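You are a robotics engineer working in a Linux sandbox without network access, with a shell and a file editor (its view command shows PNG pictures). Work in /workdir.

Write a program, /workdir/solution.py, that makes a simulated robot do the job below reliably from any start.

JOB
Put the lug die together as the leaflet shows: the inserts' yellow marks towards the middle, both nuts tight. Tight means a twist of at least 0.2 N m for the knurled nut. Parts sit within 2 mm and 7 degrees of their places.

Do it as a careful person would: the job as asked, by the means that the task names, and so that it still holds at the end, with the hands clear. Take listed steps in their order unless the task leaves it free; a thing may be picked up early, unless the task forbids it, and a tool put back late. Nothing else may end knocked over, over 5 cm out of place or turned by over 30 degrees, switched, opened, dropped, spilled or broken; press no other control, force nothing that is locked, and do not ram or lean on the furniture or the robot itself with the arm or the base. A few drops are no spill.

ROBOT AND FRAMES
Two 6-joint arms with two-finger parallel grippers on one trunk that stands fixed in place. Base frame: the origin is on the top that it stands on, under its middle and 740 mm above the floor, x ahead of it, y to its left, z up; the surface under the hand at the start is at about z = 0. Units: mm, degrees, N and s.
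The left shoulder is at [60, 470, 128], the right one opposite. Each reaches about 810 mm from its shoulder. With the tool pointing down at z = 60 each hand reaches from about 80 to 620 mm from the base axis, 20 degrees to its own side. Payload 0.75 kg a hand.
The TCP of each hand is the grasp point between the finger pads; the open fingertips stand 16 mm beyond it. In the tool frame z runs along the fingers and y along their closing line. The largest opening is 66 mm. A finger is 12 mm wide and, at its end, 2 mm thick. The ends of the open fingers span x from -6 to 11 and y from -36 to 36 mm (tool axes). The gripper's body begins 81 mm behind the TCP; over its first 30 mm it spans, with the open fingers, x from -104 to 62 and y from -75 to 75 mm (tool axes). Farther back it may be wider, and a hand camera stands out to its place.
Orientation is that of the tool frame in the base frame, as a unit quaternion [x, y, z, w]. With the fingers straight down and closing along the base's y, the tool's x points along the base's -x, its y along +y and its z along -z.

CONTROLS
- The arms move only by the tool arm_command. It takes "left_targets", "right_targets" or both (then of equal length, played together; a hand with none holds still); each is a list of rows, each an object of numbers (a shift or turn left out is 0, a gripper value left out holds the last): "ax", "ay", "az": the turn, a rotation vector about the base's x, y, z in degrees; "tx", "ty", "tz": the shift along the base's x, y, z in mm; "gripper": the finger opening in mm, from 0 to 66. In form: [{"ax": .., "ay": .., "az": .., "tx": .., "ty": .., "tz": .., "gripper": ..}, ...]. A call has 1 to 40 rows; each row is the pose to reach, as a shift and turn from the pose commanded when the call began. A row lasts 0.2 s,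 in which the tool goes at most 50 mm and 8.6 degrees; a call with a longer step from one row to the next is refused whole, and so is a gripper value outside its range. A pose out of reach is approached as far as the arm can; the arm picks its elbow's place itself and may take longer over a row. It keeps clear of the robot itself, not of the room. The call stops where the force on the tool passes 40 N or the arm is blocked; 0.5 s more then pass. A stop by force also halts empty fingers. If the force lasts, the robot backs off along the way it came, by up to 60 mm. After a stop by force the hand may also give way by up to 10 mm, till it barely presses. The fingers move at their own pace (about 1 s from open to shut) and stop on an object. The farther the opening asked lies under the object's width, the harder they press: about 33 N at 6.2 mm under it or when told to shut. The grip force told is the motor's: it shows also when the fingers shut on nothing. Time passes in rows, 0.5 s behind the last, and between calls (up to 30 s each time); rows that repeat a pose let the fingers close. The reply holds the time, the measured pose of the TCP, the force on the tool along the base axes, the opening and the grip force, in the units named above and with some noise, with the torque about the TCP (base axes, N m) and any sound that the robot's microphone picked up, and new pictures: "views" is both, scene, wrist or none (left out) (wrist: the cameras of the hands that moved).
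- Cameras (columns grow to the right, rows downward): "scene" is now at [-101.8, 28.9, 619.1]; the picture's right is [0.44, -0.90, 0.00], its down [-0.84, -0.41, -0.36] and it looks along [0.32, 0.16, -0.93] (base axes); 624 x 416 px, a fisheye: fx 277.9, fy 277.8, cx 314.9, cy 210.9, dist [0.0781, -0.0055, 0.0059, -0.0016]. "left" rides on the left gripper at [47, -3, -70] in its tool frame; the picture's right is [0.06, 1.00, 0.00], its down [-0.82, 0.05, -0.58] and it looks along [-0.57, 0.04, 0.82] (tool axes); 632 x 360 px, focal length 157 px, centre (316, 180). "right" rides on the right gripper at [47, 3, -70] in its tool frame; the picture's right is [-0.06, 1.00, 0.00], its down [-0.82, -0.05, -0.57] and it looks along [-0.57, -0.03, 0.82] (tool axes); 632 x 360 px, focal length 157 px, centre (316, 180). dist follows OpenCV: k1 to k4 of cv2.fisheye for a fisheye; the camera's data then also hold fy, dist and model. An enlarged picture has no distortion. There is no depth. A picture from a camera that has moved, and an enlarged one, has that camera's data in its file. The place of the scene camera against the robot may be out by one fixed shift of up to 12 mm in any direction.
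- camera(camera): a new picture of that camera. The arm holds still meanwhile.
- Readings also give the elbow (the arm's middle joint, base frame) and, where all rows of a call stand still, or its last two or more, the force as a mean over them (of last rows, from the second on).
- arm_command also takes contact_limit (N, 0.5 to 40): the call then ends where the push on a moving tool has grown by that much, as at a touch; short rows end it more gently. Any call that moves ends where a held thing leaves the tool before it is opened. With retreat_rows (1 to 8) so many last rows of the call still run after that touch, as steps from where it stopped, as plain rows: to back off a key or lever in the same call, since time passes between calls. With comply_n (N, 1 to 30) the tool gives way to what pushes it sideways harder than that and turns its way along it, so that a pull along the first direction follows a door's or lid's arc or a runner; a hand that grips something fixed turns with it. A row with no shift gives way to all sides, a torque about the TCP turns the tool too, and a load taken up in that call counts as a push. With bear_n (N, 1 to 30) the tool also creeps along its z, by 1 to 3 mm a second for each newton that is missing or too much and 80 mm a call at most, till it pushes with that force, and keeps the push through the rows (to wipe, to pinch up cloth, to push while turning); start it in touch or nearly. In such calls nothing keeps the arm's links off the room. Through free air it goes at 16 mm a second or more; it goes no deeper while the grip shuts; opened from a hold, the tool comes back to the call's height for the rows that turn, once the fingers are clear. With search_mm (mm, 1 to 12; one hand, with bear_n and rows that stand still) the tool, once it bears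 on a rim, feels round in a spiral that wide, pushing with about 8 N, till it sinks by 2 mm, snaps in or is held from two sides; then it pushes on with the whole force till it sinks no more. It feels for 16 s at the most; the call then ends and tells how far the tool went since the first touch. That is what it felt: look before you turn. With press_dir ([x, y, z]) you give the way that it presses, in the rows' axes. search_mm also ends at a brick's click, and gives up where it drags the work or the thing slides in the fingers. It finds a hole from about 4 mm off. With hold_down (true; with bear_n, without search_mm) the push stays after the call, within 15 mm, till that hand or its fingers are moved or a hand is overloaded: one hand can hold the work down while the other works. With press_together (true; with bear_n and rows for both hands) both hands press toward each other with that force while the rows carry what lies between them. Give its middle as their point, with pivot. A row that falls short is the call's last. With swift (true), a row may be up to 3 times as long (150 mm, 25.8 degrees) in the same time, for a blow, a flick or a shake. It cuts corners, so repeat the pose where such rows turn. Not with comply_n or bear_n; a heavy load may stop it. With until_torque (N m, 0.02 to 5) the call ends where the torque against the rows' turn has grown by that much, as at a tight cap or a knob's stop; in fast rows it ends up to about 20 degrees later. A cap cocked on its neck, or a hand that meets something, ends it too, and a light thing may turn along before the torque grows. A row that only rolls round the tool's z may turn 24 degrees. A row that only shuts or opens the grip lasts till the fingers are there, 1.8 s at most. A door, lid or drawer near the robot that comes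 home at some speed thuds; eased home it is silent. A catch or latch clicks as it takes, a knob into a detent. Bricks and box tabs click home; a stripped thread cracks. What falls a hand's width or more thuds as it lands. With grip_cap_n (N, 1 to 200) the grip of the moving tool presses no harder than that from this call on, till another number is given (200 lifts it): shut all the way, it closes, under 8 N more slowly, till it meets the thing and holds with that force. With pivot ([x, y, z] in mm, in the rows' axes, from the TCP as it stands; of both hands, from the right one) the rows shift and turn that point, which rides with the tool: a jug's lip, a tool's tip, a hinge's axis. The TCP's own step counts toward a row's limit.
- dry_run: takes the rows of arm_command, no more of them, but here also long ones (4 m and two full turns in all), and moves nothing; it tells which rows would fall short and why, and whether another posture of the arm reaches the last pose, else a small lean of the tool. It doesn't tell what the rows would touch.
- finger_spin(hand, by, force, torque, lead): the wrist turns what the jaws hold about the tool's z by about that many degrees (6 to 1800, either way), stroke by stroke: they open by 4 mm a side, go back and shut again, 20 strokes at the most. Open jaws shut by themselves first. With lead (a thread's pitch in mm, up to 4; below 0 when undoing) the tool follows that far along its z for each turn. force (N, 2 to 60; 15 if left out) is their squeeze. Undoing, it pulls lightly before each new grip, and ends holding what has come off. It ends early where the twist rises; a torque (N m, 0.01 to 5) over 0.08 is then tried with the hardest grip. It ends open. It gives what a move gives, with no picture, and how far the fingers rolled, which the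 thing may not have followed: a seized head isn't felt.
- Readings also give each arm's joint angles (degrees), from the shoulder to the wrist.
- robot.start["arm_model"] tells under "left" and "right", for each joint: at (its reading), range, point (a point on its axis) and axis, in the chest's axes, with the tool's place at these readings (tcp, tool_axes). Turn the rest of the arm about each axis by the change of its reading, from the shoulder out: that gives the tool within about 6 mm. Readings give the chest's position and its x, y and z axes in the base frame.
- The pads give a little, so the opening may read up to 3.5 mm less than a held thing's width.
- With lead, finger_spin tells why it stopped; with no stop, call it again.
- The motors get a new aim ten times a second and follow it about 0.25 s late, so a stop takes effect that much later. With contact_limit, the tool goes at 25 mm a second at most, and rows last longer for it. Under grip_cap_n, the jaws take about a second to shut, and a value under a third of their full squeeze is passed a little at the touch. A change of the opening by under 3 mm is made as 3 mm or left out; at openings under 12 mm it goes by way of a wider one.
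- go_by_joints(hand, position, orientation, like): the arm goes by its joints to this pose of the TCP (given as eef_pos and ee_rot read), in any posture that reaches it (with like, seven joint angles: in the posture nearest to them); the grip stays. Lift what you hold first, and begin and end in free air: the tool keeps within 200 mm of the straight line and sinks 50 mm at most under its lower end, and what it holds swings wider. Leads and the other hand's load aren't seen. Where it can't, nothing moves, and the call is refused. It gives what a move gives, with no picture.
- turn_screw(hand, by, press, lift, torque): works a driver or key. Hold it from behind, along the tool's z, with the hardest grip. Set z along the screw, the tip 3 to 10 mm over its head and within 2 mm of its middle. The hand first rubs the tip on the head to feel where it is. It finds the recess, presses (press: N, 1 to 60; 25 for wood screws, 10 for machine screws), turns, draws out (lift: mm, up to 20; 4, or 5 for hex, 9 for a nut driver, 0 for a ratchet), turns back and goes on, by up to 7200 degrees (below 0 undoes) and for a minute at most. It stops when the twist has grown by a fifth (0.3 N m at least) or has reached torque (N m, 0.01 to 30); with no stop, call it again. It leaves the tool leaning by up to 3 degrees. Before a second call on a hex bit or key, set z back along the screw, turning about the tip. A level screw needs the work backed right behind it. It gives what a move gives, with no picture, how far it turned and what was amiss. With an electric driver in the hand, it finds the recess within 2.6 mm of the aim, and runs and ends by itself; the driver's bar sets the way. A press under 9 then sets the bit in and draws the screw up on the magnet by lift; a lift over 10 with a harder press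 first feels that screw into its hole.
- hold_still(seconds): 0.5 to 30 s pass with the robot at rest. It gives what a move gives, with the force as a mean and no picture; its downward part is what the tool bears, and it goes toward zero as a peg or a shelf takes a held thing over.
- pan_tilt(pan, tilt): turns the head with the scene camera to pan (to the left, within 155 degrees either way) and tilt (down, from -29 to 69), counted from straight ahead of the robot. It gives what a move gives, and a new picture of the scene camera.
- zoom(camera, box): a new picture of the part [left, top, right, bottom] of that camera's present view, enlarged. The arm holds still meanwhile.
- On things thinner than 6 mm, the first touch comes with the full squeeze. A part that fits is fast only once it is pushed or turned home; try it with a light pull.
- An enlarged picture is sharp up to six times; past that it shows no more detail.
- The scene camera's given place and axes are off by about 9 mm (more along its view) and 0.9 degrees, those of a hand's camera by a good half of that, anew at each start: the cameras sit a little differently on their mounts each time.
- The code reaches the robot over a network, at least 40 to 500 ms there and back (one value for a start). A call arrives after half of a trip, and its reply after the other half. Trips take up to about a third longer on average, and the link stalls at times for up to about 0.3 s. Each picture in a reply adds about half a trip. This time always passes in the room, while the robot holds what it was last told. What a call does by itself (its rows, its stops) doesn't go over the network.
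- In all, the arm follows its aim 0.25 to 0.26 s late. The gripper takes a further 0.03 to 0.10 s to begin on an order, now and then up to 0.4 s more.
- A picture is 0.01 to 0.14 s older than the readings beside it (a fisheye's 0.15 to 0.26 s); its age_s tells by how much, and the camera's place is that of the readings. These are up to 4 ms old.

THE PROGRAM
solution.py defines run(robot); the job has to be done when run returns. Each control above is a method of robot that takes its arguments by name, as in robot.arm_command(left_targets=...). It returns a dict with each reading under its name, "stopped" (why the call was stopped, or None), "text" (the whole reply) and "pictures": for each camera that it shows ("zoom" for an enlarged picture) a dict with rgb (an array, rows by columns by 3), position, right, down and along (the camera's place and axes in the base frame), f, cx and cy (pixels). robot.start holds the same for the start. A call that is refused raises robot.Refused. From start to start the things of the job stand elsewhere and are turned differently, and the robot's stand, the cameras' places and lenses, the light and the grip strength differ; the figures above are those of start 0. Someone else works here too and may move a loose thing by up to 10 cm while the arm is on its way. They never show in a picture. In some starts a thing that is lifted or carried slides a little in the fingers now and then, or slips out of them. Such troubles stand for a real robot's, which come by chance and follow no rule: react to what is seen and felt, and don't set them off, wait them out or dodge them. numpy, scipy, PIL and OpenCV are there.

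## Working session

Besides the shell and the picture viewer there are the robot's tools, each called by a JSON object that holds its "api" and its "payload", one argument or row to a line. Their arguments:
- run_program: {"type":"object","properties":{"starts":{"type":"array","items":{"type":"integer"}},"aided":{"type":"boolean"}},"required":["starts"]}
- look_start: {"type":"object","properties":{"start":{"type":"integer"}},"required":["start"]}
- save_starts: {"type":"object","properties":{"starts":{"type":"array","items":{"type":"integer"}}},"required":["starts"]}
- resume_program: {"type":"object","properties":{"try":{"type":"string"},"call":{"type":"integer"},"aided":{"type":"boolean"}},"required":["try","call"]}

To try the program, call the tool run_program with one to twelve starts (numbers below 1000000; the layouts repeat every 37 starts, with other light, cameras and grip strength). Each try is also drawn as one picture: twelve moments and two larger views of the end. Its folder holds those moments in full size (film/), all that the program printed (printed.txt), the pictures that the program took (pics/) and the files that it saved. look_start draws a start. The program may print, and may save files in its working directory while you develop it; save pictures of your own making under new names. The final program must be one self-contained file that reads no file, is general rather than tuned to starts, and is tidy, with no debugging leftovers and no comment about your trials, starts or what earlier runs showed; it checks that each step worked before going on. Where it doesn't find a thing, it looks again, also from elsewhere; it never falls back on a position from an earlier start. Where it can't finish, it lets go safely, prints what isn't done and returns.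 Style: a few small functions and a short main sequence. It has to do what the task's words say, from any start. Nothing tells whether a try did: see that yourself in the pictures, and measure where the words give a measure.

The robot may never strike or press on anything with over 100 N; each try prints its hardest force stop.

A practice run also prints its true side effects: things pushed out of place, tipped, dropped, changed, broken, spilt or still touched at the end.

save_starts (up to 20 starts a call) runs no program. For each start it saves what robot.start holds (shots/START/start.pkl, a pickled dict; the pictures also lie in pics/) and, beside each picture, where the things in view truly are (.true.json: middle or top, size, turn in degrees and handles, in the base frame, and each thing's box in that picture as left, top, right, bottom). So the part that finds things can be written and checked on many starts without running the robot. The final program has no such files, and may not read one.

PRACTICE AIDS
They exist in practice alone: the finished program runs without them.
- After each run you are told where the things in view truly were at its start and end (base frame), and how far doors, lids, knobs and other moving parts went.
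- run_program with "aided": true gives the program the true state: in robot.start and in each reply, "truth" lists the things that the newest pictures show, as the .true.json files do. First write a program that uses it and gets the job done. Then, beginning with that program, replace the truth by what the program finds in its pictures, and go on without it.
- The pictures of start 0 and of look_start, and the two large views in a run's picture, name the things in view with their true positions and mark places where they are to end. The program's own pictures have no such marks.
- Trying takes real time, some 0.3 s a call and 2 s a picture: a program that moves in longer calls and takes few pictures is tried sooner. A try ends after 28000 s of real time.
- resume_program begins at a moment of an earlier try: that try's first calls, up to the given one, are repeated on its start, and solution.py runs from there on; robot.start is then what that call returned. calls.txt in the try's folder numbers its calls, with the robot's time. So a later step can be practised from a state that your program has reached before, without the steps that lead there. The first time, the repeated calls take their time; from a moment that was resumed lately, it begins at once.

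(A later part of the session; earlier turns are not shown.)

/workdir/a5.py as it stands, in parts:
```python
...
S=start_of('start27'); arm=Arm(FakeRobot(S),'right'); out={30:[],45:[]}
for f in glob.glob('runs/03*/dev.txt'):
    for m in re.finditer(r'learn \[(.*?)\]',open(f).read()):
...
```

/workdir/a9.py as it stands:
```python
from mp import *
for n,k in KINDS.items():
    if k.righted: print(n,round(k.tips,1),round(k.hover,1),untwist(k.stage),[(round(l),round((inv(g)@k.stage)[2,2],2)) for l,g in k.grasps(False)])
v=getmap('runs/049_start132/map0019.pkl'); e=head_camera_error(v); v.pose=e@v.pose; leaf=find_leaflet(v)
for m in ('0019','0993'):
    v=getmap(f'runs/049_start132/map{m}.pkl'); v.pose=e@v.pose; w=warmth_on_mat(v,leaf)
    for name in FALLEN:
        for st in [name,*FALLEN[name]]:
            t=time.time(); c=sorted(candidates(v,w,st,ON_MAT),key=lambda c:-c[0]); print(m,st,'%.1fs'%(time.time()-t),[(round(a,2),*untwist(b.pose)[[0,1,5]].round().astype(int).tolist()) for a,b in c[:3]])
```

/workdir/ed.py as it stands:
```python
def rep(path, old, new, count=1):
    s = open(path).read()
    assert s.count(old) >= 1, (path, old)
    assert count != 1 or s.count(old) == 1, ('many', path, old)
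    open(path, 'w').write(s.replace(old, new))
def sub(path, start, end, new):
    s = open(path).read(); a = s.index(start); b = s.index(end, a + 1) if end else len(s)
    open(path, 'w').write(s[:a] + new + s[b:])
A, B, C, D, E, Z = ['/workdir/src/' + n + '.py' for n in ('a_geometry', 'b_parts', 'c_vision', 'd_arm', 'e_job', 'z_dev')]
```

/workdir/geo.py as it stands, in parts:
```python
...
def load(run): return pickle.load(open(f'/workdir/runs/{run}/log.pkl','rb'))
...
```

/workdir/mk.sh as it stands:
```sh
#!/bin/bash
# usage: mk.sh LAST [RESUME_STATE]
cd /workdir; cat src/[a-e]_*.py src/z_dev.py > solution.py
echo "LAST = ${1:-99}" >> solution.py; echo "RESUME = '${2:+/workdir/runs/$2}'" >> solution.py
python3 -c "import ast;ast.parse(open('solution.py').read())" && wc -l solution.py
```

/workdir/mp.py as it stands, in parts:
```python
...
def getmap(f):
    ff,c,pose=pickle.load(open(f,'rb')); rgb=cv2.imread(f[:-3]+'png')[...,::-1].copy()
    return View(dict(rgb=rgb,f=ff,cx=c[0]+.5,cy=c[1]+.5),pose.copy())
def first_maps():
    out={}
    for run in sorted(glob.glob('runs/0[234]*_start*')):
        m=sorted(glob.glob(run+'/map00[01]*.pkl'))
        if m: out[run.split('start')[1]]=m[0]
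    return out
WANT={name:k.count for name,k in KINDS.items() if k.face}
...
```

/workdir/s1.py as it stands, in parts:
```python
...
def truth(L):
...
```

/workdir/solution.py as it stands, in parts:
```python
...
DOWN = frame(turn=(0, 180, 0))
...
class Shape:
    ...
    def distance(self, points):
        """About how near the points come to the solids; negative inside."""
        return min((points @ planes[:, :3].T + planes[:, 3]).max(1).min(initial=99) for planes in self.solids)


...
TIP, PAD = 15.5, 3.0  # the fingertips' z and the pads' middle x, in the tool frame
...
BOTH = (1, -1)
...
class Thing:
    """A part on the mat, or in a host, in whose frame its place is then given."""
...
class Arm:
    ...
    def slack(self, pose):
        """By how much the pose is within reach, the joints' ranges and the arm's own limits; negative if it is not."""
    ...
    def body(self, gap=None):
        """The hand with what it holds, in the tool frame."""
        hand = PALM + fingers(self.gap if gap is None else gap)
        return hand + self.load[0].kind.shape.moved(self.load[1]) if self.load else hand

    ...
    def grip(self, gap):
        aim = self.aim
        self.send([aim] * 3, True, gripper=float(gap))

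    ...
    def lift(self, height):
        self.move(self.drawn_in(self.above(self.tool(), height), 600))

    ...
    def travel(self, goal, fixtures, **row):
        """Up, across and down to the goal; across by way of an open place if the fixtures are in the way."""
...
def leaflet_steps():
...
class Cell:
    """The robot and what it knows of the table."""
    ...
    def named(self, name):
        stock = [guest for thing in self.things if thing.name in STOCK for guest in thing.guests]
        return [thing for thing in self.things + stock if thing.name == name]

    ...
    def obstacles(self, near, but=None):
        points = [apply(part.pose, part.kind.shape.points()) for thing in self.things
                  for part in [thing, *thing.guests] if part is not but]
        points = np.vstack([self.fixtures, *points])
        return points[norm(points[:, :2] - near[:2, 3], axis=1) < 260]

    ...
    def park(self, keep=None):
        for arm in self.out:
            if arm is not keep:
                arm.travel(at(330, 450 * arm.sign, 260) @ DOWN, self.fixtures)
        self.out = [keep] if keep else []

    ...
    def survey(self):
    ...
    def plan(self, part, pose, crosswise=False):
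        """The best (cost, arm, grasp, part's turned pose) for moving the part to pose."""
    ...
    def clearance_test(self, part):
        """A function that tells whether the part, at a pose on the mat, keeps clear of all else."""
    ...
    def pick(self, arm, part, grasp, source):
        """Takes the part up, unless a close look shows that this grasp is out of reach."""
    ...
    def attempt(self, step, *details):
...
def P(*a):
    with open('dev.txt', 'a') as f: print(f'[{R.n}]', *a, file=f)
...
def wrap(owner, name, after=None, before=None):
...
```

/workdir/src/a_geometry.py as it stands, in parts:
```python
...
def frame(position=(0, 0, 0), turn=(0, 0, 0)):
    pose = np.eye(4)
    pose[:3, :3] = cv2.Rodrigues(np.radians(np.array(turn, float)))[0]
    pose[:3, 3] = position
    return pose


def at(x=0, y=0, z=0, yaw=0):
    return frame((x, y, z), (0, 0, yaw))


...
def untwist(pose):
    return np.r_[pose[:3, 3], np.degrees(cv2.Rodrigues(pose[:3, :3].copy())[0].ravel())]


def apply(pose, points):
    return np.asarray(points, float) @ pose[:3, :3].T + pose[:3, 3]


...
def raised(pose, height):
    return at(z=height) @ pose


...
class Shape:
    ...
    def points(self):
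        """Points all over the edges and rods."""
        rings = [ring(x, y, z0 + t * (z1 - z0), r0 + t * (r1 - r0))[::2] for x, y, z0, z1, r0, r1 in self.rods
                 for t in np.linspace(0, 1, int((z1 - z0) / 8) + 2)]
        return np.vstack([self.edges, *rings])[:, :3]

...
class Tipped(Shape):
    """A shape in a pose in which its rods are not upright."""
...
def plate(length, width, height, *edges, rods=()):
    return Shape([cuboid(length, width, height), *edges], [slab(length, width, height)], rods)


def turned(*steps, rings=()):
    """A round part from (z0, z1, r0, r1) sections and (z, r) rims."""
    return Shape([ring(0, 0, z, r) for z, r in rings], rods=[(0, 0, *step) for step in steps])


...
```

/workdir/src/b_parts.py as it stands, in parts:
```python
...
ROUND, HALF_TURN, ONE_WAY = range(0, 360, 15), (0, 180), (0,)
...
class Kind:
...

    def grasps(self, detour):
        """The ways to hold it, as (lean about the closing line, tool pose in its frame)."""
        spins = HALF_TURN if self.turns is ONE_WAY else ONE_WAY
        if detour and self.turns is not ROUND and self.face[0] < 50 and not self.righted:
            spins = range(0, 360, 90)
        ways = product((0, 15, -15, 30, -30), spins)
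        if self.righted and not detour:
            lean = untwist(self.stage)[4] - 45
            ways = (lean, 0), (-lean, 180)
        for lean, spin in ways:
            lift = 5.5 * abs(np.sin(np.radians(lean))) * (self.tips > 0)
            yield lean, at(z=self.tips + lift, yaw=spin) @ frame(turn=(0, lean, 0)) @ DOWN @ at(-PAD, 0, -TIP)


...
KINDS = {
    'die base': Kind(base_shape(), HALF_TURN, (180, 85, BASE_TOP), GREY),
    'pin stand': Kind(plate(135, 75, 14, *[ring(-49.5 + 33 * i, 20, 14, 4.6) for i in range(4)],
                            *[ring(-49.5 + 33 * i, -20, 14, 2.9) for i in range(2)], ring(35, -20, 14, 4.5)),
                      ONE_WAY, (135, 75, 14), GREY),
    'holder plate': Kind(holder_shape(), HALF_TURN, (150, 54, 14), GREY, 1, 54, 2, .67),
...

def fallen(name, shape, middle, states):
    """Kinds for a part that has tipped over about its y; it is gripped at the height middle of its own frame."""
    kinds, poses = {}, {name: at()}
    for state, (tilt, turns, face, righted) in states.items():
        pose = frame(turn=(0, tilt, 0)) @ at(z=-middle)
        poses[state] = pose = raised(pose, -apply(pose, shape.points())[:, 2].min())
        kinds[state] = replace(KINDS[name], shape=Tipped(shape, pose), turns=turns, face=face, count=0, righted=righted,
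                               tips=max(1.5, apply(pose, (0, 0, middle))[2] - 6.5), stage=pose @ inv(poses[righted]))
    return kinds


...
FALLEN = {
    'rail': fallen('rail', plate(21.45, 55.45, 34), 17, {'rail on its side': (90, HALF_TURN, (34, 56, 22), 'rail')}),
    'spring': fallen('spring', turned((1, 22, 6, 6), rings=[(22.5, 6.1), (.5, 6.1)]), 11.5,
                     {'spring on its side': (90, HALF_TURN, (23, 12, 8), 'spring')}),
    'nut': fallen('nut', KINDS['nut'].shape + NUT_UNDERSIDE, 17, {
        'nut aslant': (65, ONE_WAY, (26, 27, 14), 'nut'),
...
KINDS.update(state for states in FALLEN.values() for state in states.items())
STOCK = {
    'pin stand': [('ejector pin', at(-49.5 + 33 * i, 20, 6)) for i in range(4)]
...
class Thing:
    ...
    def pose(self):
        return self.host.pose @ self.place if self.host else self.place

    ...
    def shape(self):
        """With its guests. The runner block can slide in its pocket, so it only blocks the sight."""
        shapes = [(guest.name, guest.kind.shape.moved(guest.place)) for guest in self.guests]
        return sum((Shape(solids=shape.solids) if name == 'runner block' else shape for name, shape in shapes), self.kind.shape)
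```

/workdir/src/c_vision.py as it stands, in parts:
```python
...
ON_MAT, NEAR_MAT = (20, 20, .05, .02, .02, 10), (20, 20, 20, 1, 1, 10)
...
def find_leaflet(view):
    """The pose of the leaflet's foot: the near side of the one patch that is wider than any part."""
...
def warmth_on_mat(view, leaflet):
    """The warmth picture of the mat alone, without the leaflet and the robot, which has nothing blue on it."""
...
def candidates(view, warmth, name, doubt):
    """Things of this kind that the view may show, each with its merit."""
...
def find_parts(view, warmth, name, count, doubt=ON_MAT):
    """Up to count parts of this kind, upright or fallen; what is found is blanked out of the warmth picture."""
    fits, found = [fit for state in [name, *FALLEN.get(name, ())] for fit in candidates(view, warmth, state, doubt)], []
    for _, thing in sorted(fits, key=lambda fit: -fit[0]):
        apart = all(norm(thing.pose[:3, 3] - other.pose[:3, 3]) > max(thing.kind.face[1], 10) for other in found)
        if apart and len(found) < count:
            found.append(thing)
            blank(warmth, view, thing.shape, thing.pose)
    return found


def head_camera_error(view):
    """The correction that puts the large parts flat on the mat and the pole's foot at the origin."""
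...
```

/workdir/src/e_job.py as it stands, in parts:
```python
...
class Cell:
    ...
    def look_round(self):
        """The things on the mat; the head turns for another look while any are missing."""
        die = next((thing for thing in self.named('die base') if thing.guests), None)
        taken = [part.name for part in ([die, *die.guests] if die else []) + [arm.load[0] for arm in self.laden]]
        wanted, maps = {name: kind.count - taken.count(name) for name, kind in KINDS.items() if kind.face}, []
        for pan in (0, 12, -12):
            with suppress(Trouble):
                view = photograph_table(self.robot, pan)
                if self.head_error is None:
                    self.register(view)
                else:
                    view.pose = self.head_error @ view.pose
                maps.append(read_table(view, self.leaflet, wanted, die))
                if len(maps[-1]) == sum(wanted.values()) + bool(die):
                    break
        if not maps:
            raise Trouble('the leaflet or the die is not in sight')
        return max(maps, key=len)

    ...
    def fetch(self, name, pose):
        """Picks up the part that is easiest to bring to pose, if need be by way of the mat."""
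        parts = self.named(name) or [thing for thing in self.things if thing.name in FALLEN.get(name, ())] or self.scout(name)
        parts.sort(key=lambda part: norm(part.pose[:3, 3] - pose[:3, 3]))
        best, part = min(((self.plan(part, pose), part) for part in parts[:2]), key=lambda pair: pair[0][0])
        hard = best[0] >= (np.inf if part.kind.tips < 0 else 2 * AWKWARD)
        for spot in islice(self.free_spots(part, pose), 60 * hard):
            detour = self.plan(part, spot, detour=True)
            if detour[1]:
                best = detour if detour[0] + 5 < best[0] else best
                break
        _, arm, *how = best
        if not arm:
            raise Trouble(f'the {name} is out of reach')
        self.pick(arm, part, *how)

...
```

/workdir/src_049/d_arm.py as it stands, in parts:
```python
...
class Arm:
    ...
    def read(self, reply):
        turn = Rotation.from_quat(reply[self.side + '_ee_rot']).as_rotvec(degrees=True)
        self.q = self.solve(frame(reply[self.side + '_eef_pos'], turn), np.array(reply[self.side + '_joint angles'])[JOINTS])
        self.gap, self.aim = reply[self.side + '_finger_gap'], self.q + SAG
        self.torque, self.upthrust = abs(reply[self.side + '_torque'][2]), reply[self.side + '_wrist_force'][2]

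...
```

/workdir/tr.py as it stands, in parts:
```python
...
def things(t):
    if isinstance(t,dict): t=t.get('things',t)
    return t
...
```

```bash
cd /workdir && cat > t2.py <<'E'
from mp import *
from multiprocessing import Pool
def one(a):
    s,f=a; v=getmap(f)
    try:
        e=head_camera_error(v); v.pose=e@v.pose; leaf=find_leaflet(v)
        w=warmth_on_mat(v,leaf); out=[]; n=0
        for name,count in WANT.items():
            if not count: continue
            if name in FALLEN:
                up=sorted(candidates(v,w,name,ON_MAT),key=lambda c:-c[0])
                fl=sorted([c for st in FALLEN[name] for c in candidates(v,w,st,ON_MAT)],key=lambda c:-c[0])
                ups=[]
                for m,t in up:
                    if all(norm(t.pose[:3,3]-o.pose[:3,3])>12 for _,o in ups): ups.append((m,t))
                out.append(name+' '+' '.join('%.2f'%m for m,_ in ups[:3])+' | '+' '.join('%.2f(%d)'%(m,min(norm(t.pose[:3,3]-o.pose[:3,3]) for _,o in ups[:2])) for m,t in fl[:2]))
            th=find_parts(v,w,name,count); n+=len(th); out+=['WRONG '+t.name for t in th if t.kind.righted]
        return s,n,' ; '.join(out)
    except Exception as x: return s,repr(x)
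cv2.setNumThreads(1)
M=first_maps(); print(len(M))
with Pool(2) as p:
    for r in p.imap(one,list(M.items())): print(*r,flush=True)
E
timeout 570 python3 t2.py > t2.out 2>&1; cat t2.out
```

```text
70
0 15 rail 1.95 1.89 | 1.44(6) ; nut 1.97 1.95 | 1.50(10) 1.46(2) ; spring 1.78 1.71 | 
1 15 rail 1.83 1.82 |  ; nut 1.93 1.92 | 1.49(7) 1.47(6) ; spring 1.77 1.67 | 1.59(2)
10 15 rail 1.91 1.91 |  ; nut 1.96 1.88 | 1.46(5) 1.46(2) ; spring 1.65 1.62 | 1.66(3) 1.64(3) ; WRONG spring on its side ; WRONG spring on its side
12 15 rail 1.93 1.90 |  ; nut 1.95 1.93 | 1.48(8) 1.42(8) ; spring 1.75 1.70 | 1.50(1) 1.47(0)
19 15 rail 1.94 1.89 |  ; nut 1.90 1.90 | 1.48(5) 1.46(7) ; spring 1.76 1.72 | 
2 15 rail 1.85 1.78 |  ; nut 1.94 1.89 | 1.48(10) 1.42(3) ; spring 1.58 1.43 | 1.43(3)
3 15 rail 1.86 1.84 |  ; nut 1.93 1.93 | 1.46(8) 1.44(9) ; spring 1.75 1.74 | 1.60(2)
5 15 rail 1.88 1.85 |  ; nut 1.93 1.92 | 1.42(3) 1.41(8) ; spring 1.65 1.62 | 1.53(2) 1.47(4)
6 15 rail 1.85 1.81 |  ; nut 1.95 1.93 | 1.48(8) 1.48(8) ; spring 1.70 1.59 | 1.46(4)
7 15 rail 1.86 1.84 |  ; nut 1.94 1.89 | 1.52(7) 1.52(7) ; spring 1.71 1.66 | 1.48(0)
8 15 rail 1.89 1.80 |  ; nut 1.95 1.93 | 1.54(7) 1.52(7) ; spring 1.86 1.74 | 
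9 15 rail 1.90 1.89 |  ; nut 1.96 1.93 | 1.55(8) 1.54(8) ; spring 1.65 1.59 | 1.52(3) 1.43(6)
37 15 rail 1.95 1.88 |  ; nut 1.95 1.92 | 1.49(10) 1.44(2) ; spring 1.78 1.76 | 1.69(3)
38 15 rail 1.86 1.85 |  ; nut 1.93 1.92 | 1.50(7) 1.48(7) ; spring 1.67 1.66 | 1.60(3)
39 15 rail 1.93 1.93 |  ; nut 1.96 1.95 | 1.50(3) 1.49(10) ; spring 1.63 1.47 | 1.58(3) 1.50(2)
40 15 rail 1.85 1.83 |  ; nut 1.95 1.94 | 1.48(8) 1.42(8) ; spring 1.76 1.70 | 1.51(2)
42 15 rail 1.88 1.83 |  ; nut 1.96 1.95 | 1.46(3) 1.45(3) ; spring 1.72 1.69 | 1.63(2) 1.55(3)
43 15 rail 1.92 1.87 |  ; nut 1.98 1.93 | 1.52(8) 1.46(8) ; spring 1.75 1.68 | 1.38(0) 1.38(4)
44 15 rail 1.90 1.88 |  ; nut 1.95 1.91 | 1.53(7) 1.53(7) ; spring 1.76 1.67 | 1.45(0)
45 15 rail 1.89 1.79 |  ; nut 1.92 1.91 | 1.54(7) 1.54(7) ; spring 1.81 1.73 | 
46 15 rail 1.87 1.83 |  ; nut 1.95 1.95 | 1.57(7) 1.56(7) ; spring 1.63 1.53 | 1.52(3) 1.40(0)
47 15 rail 1.91 1.85 |  ; nut 1.96 1.91 | 1.47(5) 1.46(4) ; spring 1.70 1.68 | 1.59(3) 1.53(3)
49 15 rail 1.89 1.87 |  ; nut 1.97 1.96 | 1.49(8) 1.48(3) ; spring 1.74 1.62 | 1.52(1) 1.44(0)
56 15 rail 1.91 1.82 |  ; nut 1.89 1.87 | 1.47(6) 1.45(5) ; spring 1.78 1.74 | 
41 15 rail 1.91 1.87 |  ; nut 1.92 1.73 | 1.40(2) 1.40(4) ; spring 1.72 1.69 | 1.59(6) 1.59(3)
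48 15 rail 1.93 1.92 |  ; nut 1.96 1.93 | 1.49(9) 1.48(6) ; spring 1.67 1.48 | 1.63(3)
50 15 rail 1.86 1.81 |  ; nut 1.94 1.93 | 1.46(10) 1.42(3) ; spring 1.79 1.72 | 
51 15 rail 1.93 1.87 |  ; nut 1.95 1.94 | 1.53(7) 1.52(7) ; spring 1.77 1.70 | 1.61(3) 1.49(3)
52 15 rail 1.85 1.81 |  ; nut 1.90 1.75 | 1.45(9) ; spring 1.74 1.71 | 1.48(2)
53 15 rail 1.87 1.86 |  ; nut 1.83 1.75 | 1.49(8) 1.45(0) ; spring 1.66 1.64 | 1.50(2) 1.48(1)
54 15 rail 1.87 1.82 |  ; nut 1.94 1.90 | 1.50(9) 1.47(9) ; spring 1.75 1.75 | 1.62(2)
55 15 rail 1.94 1.85 |  ; nut 1.98 1.95 | 1.51(10) 1.47(3) ; spring 1.80 1.79 | 
75 15 rail 1.87 1.80 |  ; nut 1.95 1.94 | 1.47(6) 1.44(7) ; spring 1.74 1.71 | 
81 15 rail 1.89 1.89 |  ; nut 1.94 1.89 | 1.47(8) 1.47(8) ; spring 1.77 1.67 | 1.49(0)
82 15 rail 1.87 1.82 |  ; nut 1.95 1.93 | 1.52(7) 1.51(7) ; spring 1.81 1.73 | 
84 15 rail 1.88 1.85 |  ; nut 1.96 1.88 | 1.47(5) 1.44(12) ; spring 1.68 1.66 | 1.65(3) 1.60(3)
74 15 rail 1.92 1.85 | 1.37(5) ; nut 1.93 1.92 | 1.40(2) 1.40(2) ; spring 1.79 1.72 | 
76 15 rail 1.92 1.85 |  ; nut 1.97 1.93 | 1.50(10) 1.44(3) ; spring 1.76 1.67 | 1.43(3)
79 15 rail 1.89 1.87 |  ; nut 1.96 1.95 | 1.50(8) 1.49(8) ; spring 1.70 1.69 | 1.67(3) 1.66(2)
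87 15 rail 1.87 1.86 |  ; nut 1.98 1.96 | 1.49(3) 1.49(10) ; spring 1.81 1.64 | 1.40(0)
91 15 rail 1.87 1.85 |  ; nut 1.94 1.92 | 1.51(9) 1.49(9) ; spring 1.77 1.73 | 1.68(2)
93 15 rail 1.89 1.84 |  ; nut 1.91 1.88 | 1.47(6) 1.46(5) ; spring 1.80 1.73 | 1.47(0)
114 15 rail 1.87 1.83 |  ; nut 1.95 1.94 | 1.49(9) 1.41(3) ; spring 1.77 1.73 | 1.57(2)
117 14 rail 1.91 1.87 |  ; nut 1.97 1.93 | 1.52(8) 1.50(10) ; spring 1.78 1.67 | 1.53(4)
120 15 rail 1.90 1.89 |  ; nut 1.93 1.92 | 1.60(7) 1.59(7) ; spring 1.65 1.60 | 1.52(3) 1.41(0)
20 15 rail 1.94 1.90 |  ; nut 1.97 1.94 | 1.54(7) 1.53(7) ; spring 1.75 1.69 | 1.59(3) 1.57(2)
21 15 rail 1.88 1.86 |  ; nut 1.89 1.89 | 1.51(7) 1.51(7) ; spring 1.74 1.68 | 1.58(2)
22 15 rail 1.91 1.84 |  ; nut 1.93 1.92 | 1.50(9) 1.49(8) ; spring 1.72 1.57 | 1.60(2) 1.51(3)
23 15 rail 1.88 1.80 |  ; nut 1.95 1.83 | 1.45(3) 1.44(12) ; spring 1.74 1.62 | 1.64(2) 1.63(3) ; WRONG spring on its side
24 15 rail 1.93 1.92 |  ; nut 1.95 1.79 | 1.55(7) 1.54(7) ; spring 1.79 1.61 | 1.62(3) ; WRONG spring on its side
57 15 rail 1.90 1.87 |  ; nut 1.95 1.92 | 1.50(7) 1.49(7) ; spring 1.76 1.68 | 1.64(3) 1.62(2)
94 15 rail 1.91 1.90 |  ; nut 1.97 1.96 | 1.54(7) 1.52(7) ; spring 1.68 1.66 | 1.59(2) 1.51(2)
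101 15 rail 1.91 1.87 |  ; nut 1.94 1.93 | 1.53(7) 1.53(7) ; spring 1.68 1.61 | 1.46(2) 1.42(0)
200 15 rail 1.87 1.80 |  ; nut 1.94 1.75 | 1.39(7) ; spring 1.73 1.71 | 1.47(0)
201 15 rail 1.85 1.85 |  ; nut 1.82 1.73 | 1.48(8) 1.42(1) ; spring 1.69 1.68 | 1.61(2) 1.52(1)
202 15 rail 1.86 1.83 |  ; nut 1.92 1.91 | 1.52(9) 1.50(9) ; spring 1.76 1.71 | 1.64(2)
203 15 rail 1.89 1.85 |  ; nut 1.96 1.95 | 1.48(3) 1.46(3) ; spring 1.72 1.69 | 
27 15 rail 1.87 1.85 |  ; nut 1.92 1.88 | 1.52(7) 1.52(7) ; spring 1.72 | 1.49(323) ; WRONG spring on its side
64 15 rail 1.93 1.88 |  ; nut 1.90 1.89 | 1.49(7) 1.49(7) ; spring 1.79 1.60 | 1.48(2) 1.43(0)
131 15 rail 1.94 1.90 |  ; nut 1.95 1.94 | 1.49(7) 1.46(7) ; spring 1.66 1.61 | 1.59(2) 1.54(2)
132 15 rail 1.89 1.89 |  ; nut 1.94 1.92 | 1.48(5) 1.48(8) ; spring 1.77 1.67 | 1.65(2)
135 15 rail 1.92 1.90 |  ; nut 1.97 1.78 | 1.52(6) 1.52(7) ; spring 1.83 1.73 | 1.66(3)
```

```bash
cd /workdir && for d in runs/0[345]*_start*; do [ -f $d/printed.txt ] && grep -H -i -E "slipped|stopped:|left the" $d/printed.txt | cut -c1-170; done | sed 's#runs/##; s#/printed.txt##' | tail -70; ls -d runs/0[345]*_start* | wc -l
```

```text
040_start20: {self.side} arm was stopped: {reply['stopped']}")
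040_start20:<run_path>.Trouble: the left arm was stopped: stopped in row 5 (left hand): the held thing left the tool; the commanded pose is now the measu
040_start57: {self.side} arm was stopped: {reply['stopped']}")
040_start57:<run_path>.Trouble: the left arm was stopped: stopped in row 5 (left hand): the held thing left the tool; the commanded pose is now the measu
044_start27:Stopped: no spring is in sight. Not done: put in the spring; put in the holder plate; put in the runner block; put in the insert; put in the 
044_start31:Trying again: the right arm was stopped: stopped in row 6 (right hand): the held thing left the tool; the commanded pose is now the measured 
044_start33:Trying again: the right arm was stopped: stopped in row 10 (right hand): the held thing left the tool; the commanded pose is now the measured
044_start34:Trying again: the left arm was stopped: stopped in row 7 (left hand): the held thing left the tool; the commanded pose is now the measured on
044_start34:Trying again: the right arm was stopped: stopped in row 5 (right hand): the held thing left the tool; the commanded pose is now the measured 
044_start34:Stopped: the rail is not where it was. Not done: put in the rail; put in the ejector plate; put in the ejector pin; put in the ejector pin; p
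049_start132:Trying again: the left arm was stopped: stopped in row 9 (left hand): the held thing left the tool; the commanded pose is now the measured o
049_start132:Trying again: the right arm was stopped: stopped in row 6 (right hand): the held thing left the tool; the commanded pose is now the measured
049_start34:Trying again: the left arm was stopped: stopped in row 9 (left hand): the held thing left the tool; the commanded pose is now the measured on
101
```

```bash
cd /workdir && for f in $(grep -l -E "TROUBLE.*(slipped|stopped)" runs/*/dev.txt); do awk -v f=$f '/PICK/{p=$4" "$5} /TROUBLE.*(slipped|stopped)/{print f, p, "|", substr($0,1,130)}' $f; done | sed 's#runs/##; s#/dev.txt##' | tail -60
```

```text
024_start5 holder plate | [669] TROUBLE recover Trouble the left arm was stopped: stopped in row 2 (left hand): the force on the tool passed its limit at 40
024_start5 holder plate | [672] TROUBLE survey Trouble the left arm was stopped: stopped in row 6 (left hand): the force on the tool passed its limit at 40 
024_start5 holder plate | [672] TROUBLE recover Trouble the left arm was stopped: stopped in row 6 (left hand): the force on the tool passed its limit at 40
024_start6 holder plate | [443] TROUBLE fill Trouble the right arm was stopped: stopped in row 4 (right hand): the force on the tool passed its limit at 40 
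024_start6 holder plate | [447] TROUBLE survey Trouble the right arm was stopped: stopped in row 3 (right hand): the force on the tool passed its limit at 4
024_start6 holder plate | [447] TROUBLE recover Trouble the right arm was stopped: stopped in row 3 (right hand): the force on the tool passed its limit at 
024_start6 holder plate | [451] TROUBLE survey Trouble the right arm was stopped: stopped in row 3 (right hand): the force on the tool passed its limit at 4
024_start6 holder plate | [451] TROUBLE recover Trouble the right arm was stopped: stopped in row 3 (right hand): the force on the tool passed its limit at 
024_start6 holder plate | [455] TROUBLE survey Trouble the right arm was stopped: stopped in row 3 (right hand): the force on the tool passed its limit at 4
024_start6 holder plate | [455] TROUBLE recover Trouble the right arm was stopped: stopped in row 3 (right hand): the force on the tool passed its limit at 
024_start7 holder plate | [468] TROUBLE fill Trouble the right arm was stopped: stopped in row 5 (right hand): the force on the tool passed its limit at 40 
024_start7 holder plate | [472] TROUBLE survey Trouble the right arm was stopped: stopped in row 4 (right hand): the force on the tool passed its limit at 4
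024_start7 holder plate | [472] TROUBLE recover Trouble the right arm was stopped: stopped in row 4 (right hand): the force on the tool passed its limit at 
024_start7 holder plate | [476] TROUBLE survey Trouble the right arm was stopped: stopped in row 4 (right hand): the force on the tool passed its limit at 4
024_start7 holder plate | [476] TROUBLE recover Trouble the right arm was stopped: stopped in row 4 (right hand): the force on the tool passed its limit at 
024_start7 holder plate | [480] TROUBLE survey Trouble the right arm was stopped: stopped in row 4 (right hand): the force on the tool passed its limit at 4
024_start7 holder plate | [480] TROUBLE recover Trouble the right arm was stopped: stopped in row 4 (right hand): the force on the tool passed its limit at 
024_start8 ejector plate | [196] TROUBLE fill Trouble the left arm was stopped: stopped in row 4 (left hand): the held thing left the tool; the commanded pos
024_start8 ejector plate | [233] TROUBLE fill Trouble the left arm was stopped: stopped in row 6 (left hand): the held thing left the tool; the commanded pos
024_start8 holder plate | [542] TROUBLE fill Trouble the right arm was stopped: stopped in row 5 (right hand): the held thing left the tool; the commanded p
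028_start19 holder plate | [602] TROUBLE fill Trouble the right arm was stopped: stopped in row 3 (right hand): the force on the tool passed its limit at 40 
028_start19 holder plate | [605] TROUBLE survey Trouble the right arm was stopped: stopped in row 6 (right hand): the force on the tool passed its limit at 4
028_start19 holder plate | [605] TROUBLE recover Trouble the right arm was stopped: stopped in row 6 (right hand): the force on the tool passed its limit at 
028_start2 holder plate | [512] TROUBLE fill Trouble the right arm was stopped: stopped in row 4 (right hand): the held thing left the tool; the commanded p
028_start5 holder plate | [678] TROUBLE fill Trouble the right arm was stopped: stopped in row 6 (right hand): the arm was blocked; the commanded pose is no
028_start5 holder plate | [681] TROUBLE survey Trouble the right arm was stopped: stopped in row 7 (right hand): the arm was blocked; the commanded pose is 
028_start5 holder plate | [681] TROUBLE recover Trouble the right arm was stopped: stopped in row 7 (right hand): the arm was blocked; the commanded pose is
028_start5 holder plate | [685] TROUBLE survey Trouble the right arm was stopped: stopped in row 3 (right hand): the force on the tool passed its limit at 4
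028_start5 holder plate | [685] TROUBLE recover Trouble the right arm was stopped: stopped in row 3 (right hand): the force on the tool passed its limit at 
028_start5 holder plate | [688] TROUBLE survey Trouble the right arm was stopped: stopped in row 6 (right hand): the force on the tool passed its limit at 4
028_start5 holder plate | [688] TROUBLE recover Trouble the right arm was stopped: stopped in row 6 (right hand): the force on the tool passed its limit at 
028_start8 ejector plate | [246] TROUBLE fill Trouble the left arm was stopped: stopped in row 6 (left hand): the held thing left the tool; the commanded pos
031_start38 nut [ | [1410] TROUBLE tighten Trouble the left arm was stopped: stopped in row 4 (left hand): the force on the tool passed its limit at 4
031_start38 nut [ | [1469] TROUBLE tighten Trouble the left arm was stopped: stopped in row 4 (left hand): the force on the tool passed its limit at 4
031_start43 ejector plate | [310] TROUBLE fill Trouble the left arm was stopped: stopped in row 6 (left hand): the held thing left the tool; the commanded pos
031_start47 holder plate | [563] TROUBLE fill Trouble the right arm was stopped: stopped in row 6 (right hand): the held thing left the tool; the commanded p
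033_start50 rail [247.41 | [139] TROUBLE fill Trouble the left arm was stopped: stopped in row 6 (left hand): the held thing left the tool; the commanded pos
033_start53 holder plate | [548] TROUBLE fill Trouble the right arm was stopped: stopped in row 33 (right hand): the force on the tool passed its limit at 40
037_start53 washer [ | [1004] TROUBLE fill Trouble the washer has slipped out 
037_start55 nut [ | [943] TROUBLE fill Trouble the right arm was stopped: stopped in row 6 (right hand): the held thing left the tool; the commanded p
037_start79 holder plate | [543] TROUBLE fill Trouble the right arm was stopped: stopped in row 6 (right hand): the held thing left the tool; the commanded p
037_start87 holder plate | [659] TROUBLE fill Trouble the left arm was stopped: stopped in row 6 (left hand): the held thing left the tool; the commanded pos
039_start53 holder plate | [546] TROUBLE fill Trouble the right arm was stopped: stopped in row 31 (right hand): the force on the tool passed its limit at 40
040_start20  | [125] TROUBLE draw_die_near Trouble the left arm was stopped: stopped in row 5 (left hand): the held thing left the tool; the comm
040_start20  | [163] TROUBLE draw_die_near Trouble the left arm was stopped: stopped in row 5 (left hand): the held thing left the tool; the comm
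040_start20  | [200] TROUBLE draw_die_near Trouble the left arm was stopped: stopped in row 6 (left hand): the held thing left the tool; the comm
040_start20  | [237] TROUBLE draw_die_near Trouble the left arm was stopped: stopped in row 5 (left hand): the held thing left the tool; the comm
040_start20  | [275] TROUBLE draw_die_near Trouble the left arm was stopped: stopped in row 5 (left hand): the held thing left the tool; the comm
040_start57  | [122] TROUBLE draw_die_near Trouble the left arm was stopped: stopped in row 5 (left hand): the held thing left the tool; the comm
040_start57  | [162] TROUBLE draw_die_near Trouble the left arm was stopped: stopped in row 5 (left hand): the held thing left the tool; the comm
040_start57  | [199] TROUBLE draw_die_near Trouble the left arm was stopped: stopped in row 5 (left hand): the held thing left the tool; the comm
040_start57  | [237] TROUBLE draw_die_near Trouble the left arm was stopped: stopped in row 5 (left hand): the held thing left the tool; the comm
040_start57  | [274] TROUBLE draw_die_near Trouble the left arm was stopped: stopped in row 5 (left hand): the held thing left the tool; the comm
041_start57  | [124] TROUBLE draw_die_near Trouble the left arm was stopped: stopped in row 21 (left hand): the held thing left the tool; the com
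042_start20  | [124] TROUBLE draw_die_near Trouble the left arm was stopped: stopped in row 4 (left hand): the force on the tool passed its limit
042_start20  | [161] TROUBLE draw_die_near Trouble the left arm was stopped: stopped in row 4 (left hand): the force on the tool passed its limit
042_start20  | [196] TROUBLE draw_die_near Trouble the left arm was stopped: stopped in row 4 (left hand): the force on the tool passed its limit
049_start132 insert [ | [634] TROUBLE fill Trouble the left arm was stopped: stopped in row 9 (left hand): the held thing left the tool; the commanded pos
049_start132 nut [345.98 | [974] TROUBLE fill Trouble the right arm was stopped: stopped in row 6 (right hand): the held thing left the tool; the commanded p
049_start34 ejector plate | [235] TROUBLE fill Trouble the left arm was stopped: stopped in row 9 (left hand): the held thing left the tool; the commanded pos
```

```bash
cd /workdir && cat > e5.py <<'E'
from ed import *
sub(B if 'def fallen' in open(B).read() else A, "def fallen(", "STOCK = {", '''def fallen(name, shape, states):
    """Kinds for a part that has tipped over about its y, from (tilt, turns, face, next state) for each."""
    kinds, poses = {}, {name: at()}
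    for state, (tilt, turns, face, righted) in states.items():
        pose = frame(turn=(0, tilt, 0)) @ at(z=-17)
        height = -apply(pose, shape.points())[:, 2].min()
        poses[state] = pose = raised(pose, height)
        kinds[state] = replace(KINDS[name], shape=Tipped(shape, pose), turns=turns, face=face, count=0,
                               tips=max(1.5, height - 6.5), righted=righted, stage=pose @ inv(poses[righted]))
    return kinds


FALLEN = {
    'rail': fallen('rail', plate(21.45, 55.45, 34), {'rail on its side': (90, HALF_TURN, (34, 56, 22), 'rail')}),
    'nut': fallen('nut', KINDS['nut'].shape + turned(rings=[(0, 8), (0, 4.3)]), {
        'nut aslant': (65, ONE_WAY, (26, 27, 14), 'nut'),
        'nut on its side': (90, ONE_WAY, (26, 27, 14), 'nut'),
        'nut upside down': (180, ROUND, (27, 27, 10), 'nut on its side')}),
}
STATES = {name: [name, *FALLEN.get(name, ())] for name in KINDS}
KINDS.update(state for states in FALLEN.values() for state in states.items())
''')
sub(B, "    def grasps(self, detour):", "        for lean, spin in ways:", '''    def grasps(self, detour):
        """The ways to hold it, as (lean about the closing line, tool pose in its frame)."""
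        spins = HALF_TURN if self.turns is ONE_WAY else ONE_WAY
        if detour and self.turns is not ROUND and self.face[0] < 50 and not self.righted:
            spins = range(0, 360, 90)
        ways = product((0, 15, -15, 30, -30), spins)
        if self.righted and not detour:
            half = untwist(self.stage)[4] / 2
            ways = [(half, 0), (-half, 180)]
''')
rep(C, "[fit for state in [name, *FALLEN.get(name, ())] for fit in", "[fit for state in STATES[name] for fit in")
rep(E, "wanted, maps = {name: kind.count - taken.count(name) for name, kind in KINDS.items() if kind.face}, []",
 "wanted = {name: KINDS[name].count - sum(map(taken.count, STATES[name])) for name in STATES if KINDS[name].face}\n        maps = []")
rep(E, "if thing.name in FALLEN.get(name, ())] or", "if thing.name in STATES[name]] or")
E
python3 e5.py && sed -i 's/^WANT=.*/WANT={name:KINDS[name].count for name in STATES if KINDS[name].face}/' mp.py && python3 a9.py; grep -n "STEP 1[789]\|TROUBLE\|RECOVER\|SURVEY" runs/049_start132/dev.txt | cut -c1-150 | tail -22 | head -12; sed -n 970,982p runs/049_start132/calls.txt | cut -c1-150
```

```text
rail on its side 4.2 41.2 [-17.     0.    10.72   0.    90.     0.  ] [(45, np.float64(-0.71)), (-45, np.float64(-0.71))]
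nut aslant 8.2 45.1 [-15.41   0.     7.48   0.    65.     0.  ] [(33, np.float64(-0.84)), (-33, np.float64(-0.84))]
nut on its side 7.4 44.3 [-17.     0.    13.85   0.    90.     0.  ] [(45, np.float64(-0.71)), (-45, np.float64(-0.71))]
nut upside down 1.5 44.5 [-13.85   0.     5.     0.    90.     0.  ] [(45, np.float64(-0.71)), (-45, np.float64(-0.71))]
0019 rail 0.5s [(np.float32(1.89), 235, 412, 139), (np.float32(1.89), 209, 165, 3)]
0019 rail on its side 0.4s []
0019 nut 0.1s [(np.float32(1.94), 346, -79, 0), (np.float32(1.92), 178, -112, 0)]
0019 nut aslant 3.8s [(np.float32(1.48), 354, -81, 167), (np.float32(1.42), 354, -80, 175), (np.float32(1.4), 354, -81, 159)]
0019 nut on its side 3.4s []
0019 nut upside down 0.1s [(np.float32(1.48), 183, -115, 0)]
0993 rail 0.4s []
0993 rail on its side 0.3s []
0993 nut 0.0s [(np.float32(1.91), 178, -112, 0), (np.float32(1.71), 340, -122, 0)]
0993 nut aslant 2.5s [(np.float32(1.42), 343, -123, 164), (np.float32(1.37), 342, -122, 129)]
0993 nut on its side 2.5s [(np.float32(1.44), 340, -122, 165), (np.float32(1.43), 340, -122, 163), (np.float32(1.43), 340, -122, 161)]
0993 nut upside down 0.1s [(np.float32(1.85), 349, -125, 0), (np.float32(1.48), 183, -115, 0)]
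287:[974] RECOVER
290:[993] SURVEY 5 [('die', 216, 17, 83), ('pin', 156, -231, -93), ('was', 250, -273, 112), ('nut', 178, -112, 0), ('nut', 340, -122, 0)]
294:[998] TROUBLE fill Trouble the nut is not where it was 
295:[998] RECOVER
297:[1016] SURVEY 5 [('die', 216, 17, 83), ('pin', 156, -231, -93), ('was', 250, -273, 112), ('nut', 178, -112, 0), ('nut', 340, -122, 0)]
301:[1021] TROUBLE fill Trouble the nut is not where it was 
302:[1021] RECOVER
304:[1039] SURVEY 5 [('die', 216, 17, 83), ('pin', 156, -231, -93), ('was', 250, -273, 112), ('nut', 178, -112, 0), ('nut', 340, -122, 0)]
317:[1079] ===== STEP 19 nut real 1969 robot 1698 sim 1932.3
321:[1084] TROUBLE fill Trouble the nut is not where it was 
322:[1084] RECOVER
324:[1102] SURVEY 4 [('die', 216, 17, 84), ('pin', 156, -231, -93), ('was', 250, -273, 112), ('nut', 340, -122, 0)]
970 1739.0 s arm_command
971 1740.3 s arm_command
972 1742.0 s arm_command
973 1744.1 s arm_command
974 1747.3 s arm_command
975 1748.9 s arm_command
976 1750.7 s arm_command
977 1753.2 s arm_command
978 1754.8 s arm_command
979 1761.1 s arm_command
980 1762.7 s arm_command
981 1764.1 s pan_tilt
982 1764.8 s zoom
```

```bash
cd /workdir && cat > x12.py <<'E'

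def truth_of(word):
    return [(t.get('name'), np.round(t.get('middle', t.get('top', [0])), 0).tolist(), t.get('turn'), t.get('size')) for t in getattr(R, 'truth', []) if word in str(t.get('name'))]
def tip_over(cell, name, rng, lean, height):
    import dataclasses
    best = []
    for part in cell.named(name):
        kind = part.kind; grasps = [(0, at(z=(10.5 if name == 'nut' else 10.3) + 3.9, yaw=0) @ frame(turn=(0, s * lean, 0)) @ DOWN @ at(-PAD, 0, -TIP)) for s in BOTH]
        part.kind = dataclasses.replace(kind); part.kind.grasps = lambda detour: grasps
        best.append((cell.plan(part, part.pose), part)); part.kind = kind
    (_, arm, *how), part = min(best, key=lambda b: b[0][0])
    cell.pick(arm, part, *how); clear = cell.clearance_test(Thing('ejector plate', at())); held = arm.load[1]
    for _ in range(3000):
        spot = at(rng.uniform(120, 420), rng.uniform(-300, 300), 0, rng.uniform(0, 360))
        side = np.sign(held[0, 2]) or 1
        tool = spot @ at(z=height) @ DOWN @ frame(turn=(0, side * rng.uniform(35, 45), 0)) @ at(-PAD, 0, -TIP)
        if abs((tool @ held)[2, 2]) > .5: tool = spot @ at(z=height) @ DOWN @ frame(turn=(0, -side * rng.uniform(35, 45), 0)) @ at(-PAD, 0, -TIP)
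        if clear(spot) and min(arm.slack(tool), arm.slack(raised(tool, 60))) > 10 and arm.body(66).distance(apply(inv(tool), cell.obstacles(tool))) > 10: break
    arm.travel(tool, cell.fixtures); P('DROP', name, 'up', (arm.tool() @ held)[2, 2], 'h', height); arm.load = None; arm.grip(66); arm.lift(40)
    cell.survey(); P('  now', [(t.name, untwist(t.pose)[[0, 1, 5]].round().tolist()) for t in cell.things if t.name in STATES[name]], truth_of(name))
wrap(Cell, 'put_down', lambda o, n, c, arm, *a: P('  put', c.things[-1].name, untwist(c.things[-1].pose)[[0, 1, 5]]))
def experiment(R):
    start = int(os.getcwd().split('start')[-1]); cell = Cell(R); cell.attempt(cell.survey); seats = leaflet_steps(); rng = np.random.default_rng(start)
    try:
        for arm in cell.arms: cell.attempt(cell.calibrate, arm)
        todo = seats[-2:]
        if start % 3 == 0:
            cell.attempt(tip_over, cell, 'rail', rng, 45, 30); todo = seats[:2] + todo
        for _ in range(4):
            if cell.named('nut'): cell.attempt(tip_over, cell, 'nut', rng, 45, rng.choice([30, 70, 110]))
        for seat in todo:
            P('===== FILL', seat.name); cell.attempt(cell.fill, seat)
        P('ALL DONE')
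    except Exception: P(traceback.format_exc()[-700:])
    cell.park()
E
./mk.sh 0 && cat x12.py >> solution.py; python3 - <<'E'
import json,glob
f=sorted(glob.glob('/workdir/shots/0/pics/*scene*.true.json'))[0]; d=json.load(open(f)); print(type(d)); print(json.dumps(d[:2] if isinstance(d,list) else d)[:700])
E
```

```text
1730 solution.py
<class 'dict'>
{"time_s": 0.0, "things": [{"name": "die base", "centre": [222.0, -64.0, 43.0], "size": [180.0, 85.0, 86.0], "yaw": 106.0, "tilt": 0, "foot_top_z": [0.0, 86.0], "box": [372, 180, 450, 227]}, {"name": "spacer rail", "centre": [396.0, 303.0, 17.0], "size": [22.0, 56.0, 34.0], "yaw": 27.0, "tilt": 0, "foot_top_z": [0.0, 34.0], "box": [299, 93, 320, 106]}, {"name": "spacer rail", "centre": [105.0, 20.0, 17.0], "size": [22.0, 56.0, 34.0], "yaw": -118.0, "tilt": 0, "foot_top_z": [0.0, 34.0], "box": [349, 217, 376, 242]}, {"name": "ejector plate", "centre": [270.0, 154.0, 5.0], "size": [100.0, 50.0, 10.0], "yaw": 155.0, "tilt": 0, "foot_top_z": [0.0, 10.0], "box": [317, 137, 359, 172]}, {"name": "e
```

```bash
cd /workdir && python3 - <<'E'
from ed import *
sub('x12.py',"    return [(t.get('name')","def tip_over","    truth = getattr(R, 'truth', []); truth = truth.get('things', []) if isinstance(truth, dict) else truth\n    return [(t.get('centre'), t.get('yaw'), t.get('tilt')) for t in truth if word in str(t.get('name'))]\n")
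E
./mk.sh 0 && cat x12.py >> solution.py && python3 -c "import ast;ast.parse(open('solution.py').read())"
```

```text
1730 solution.py
```

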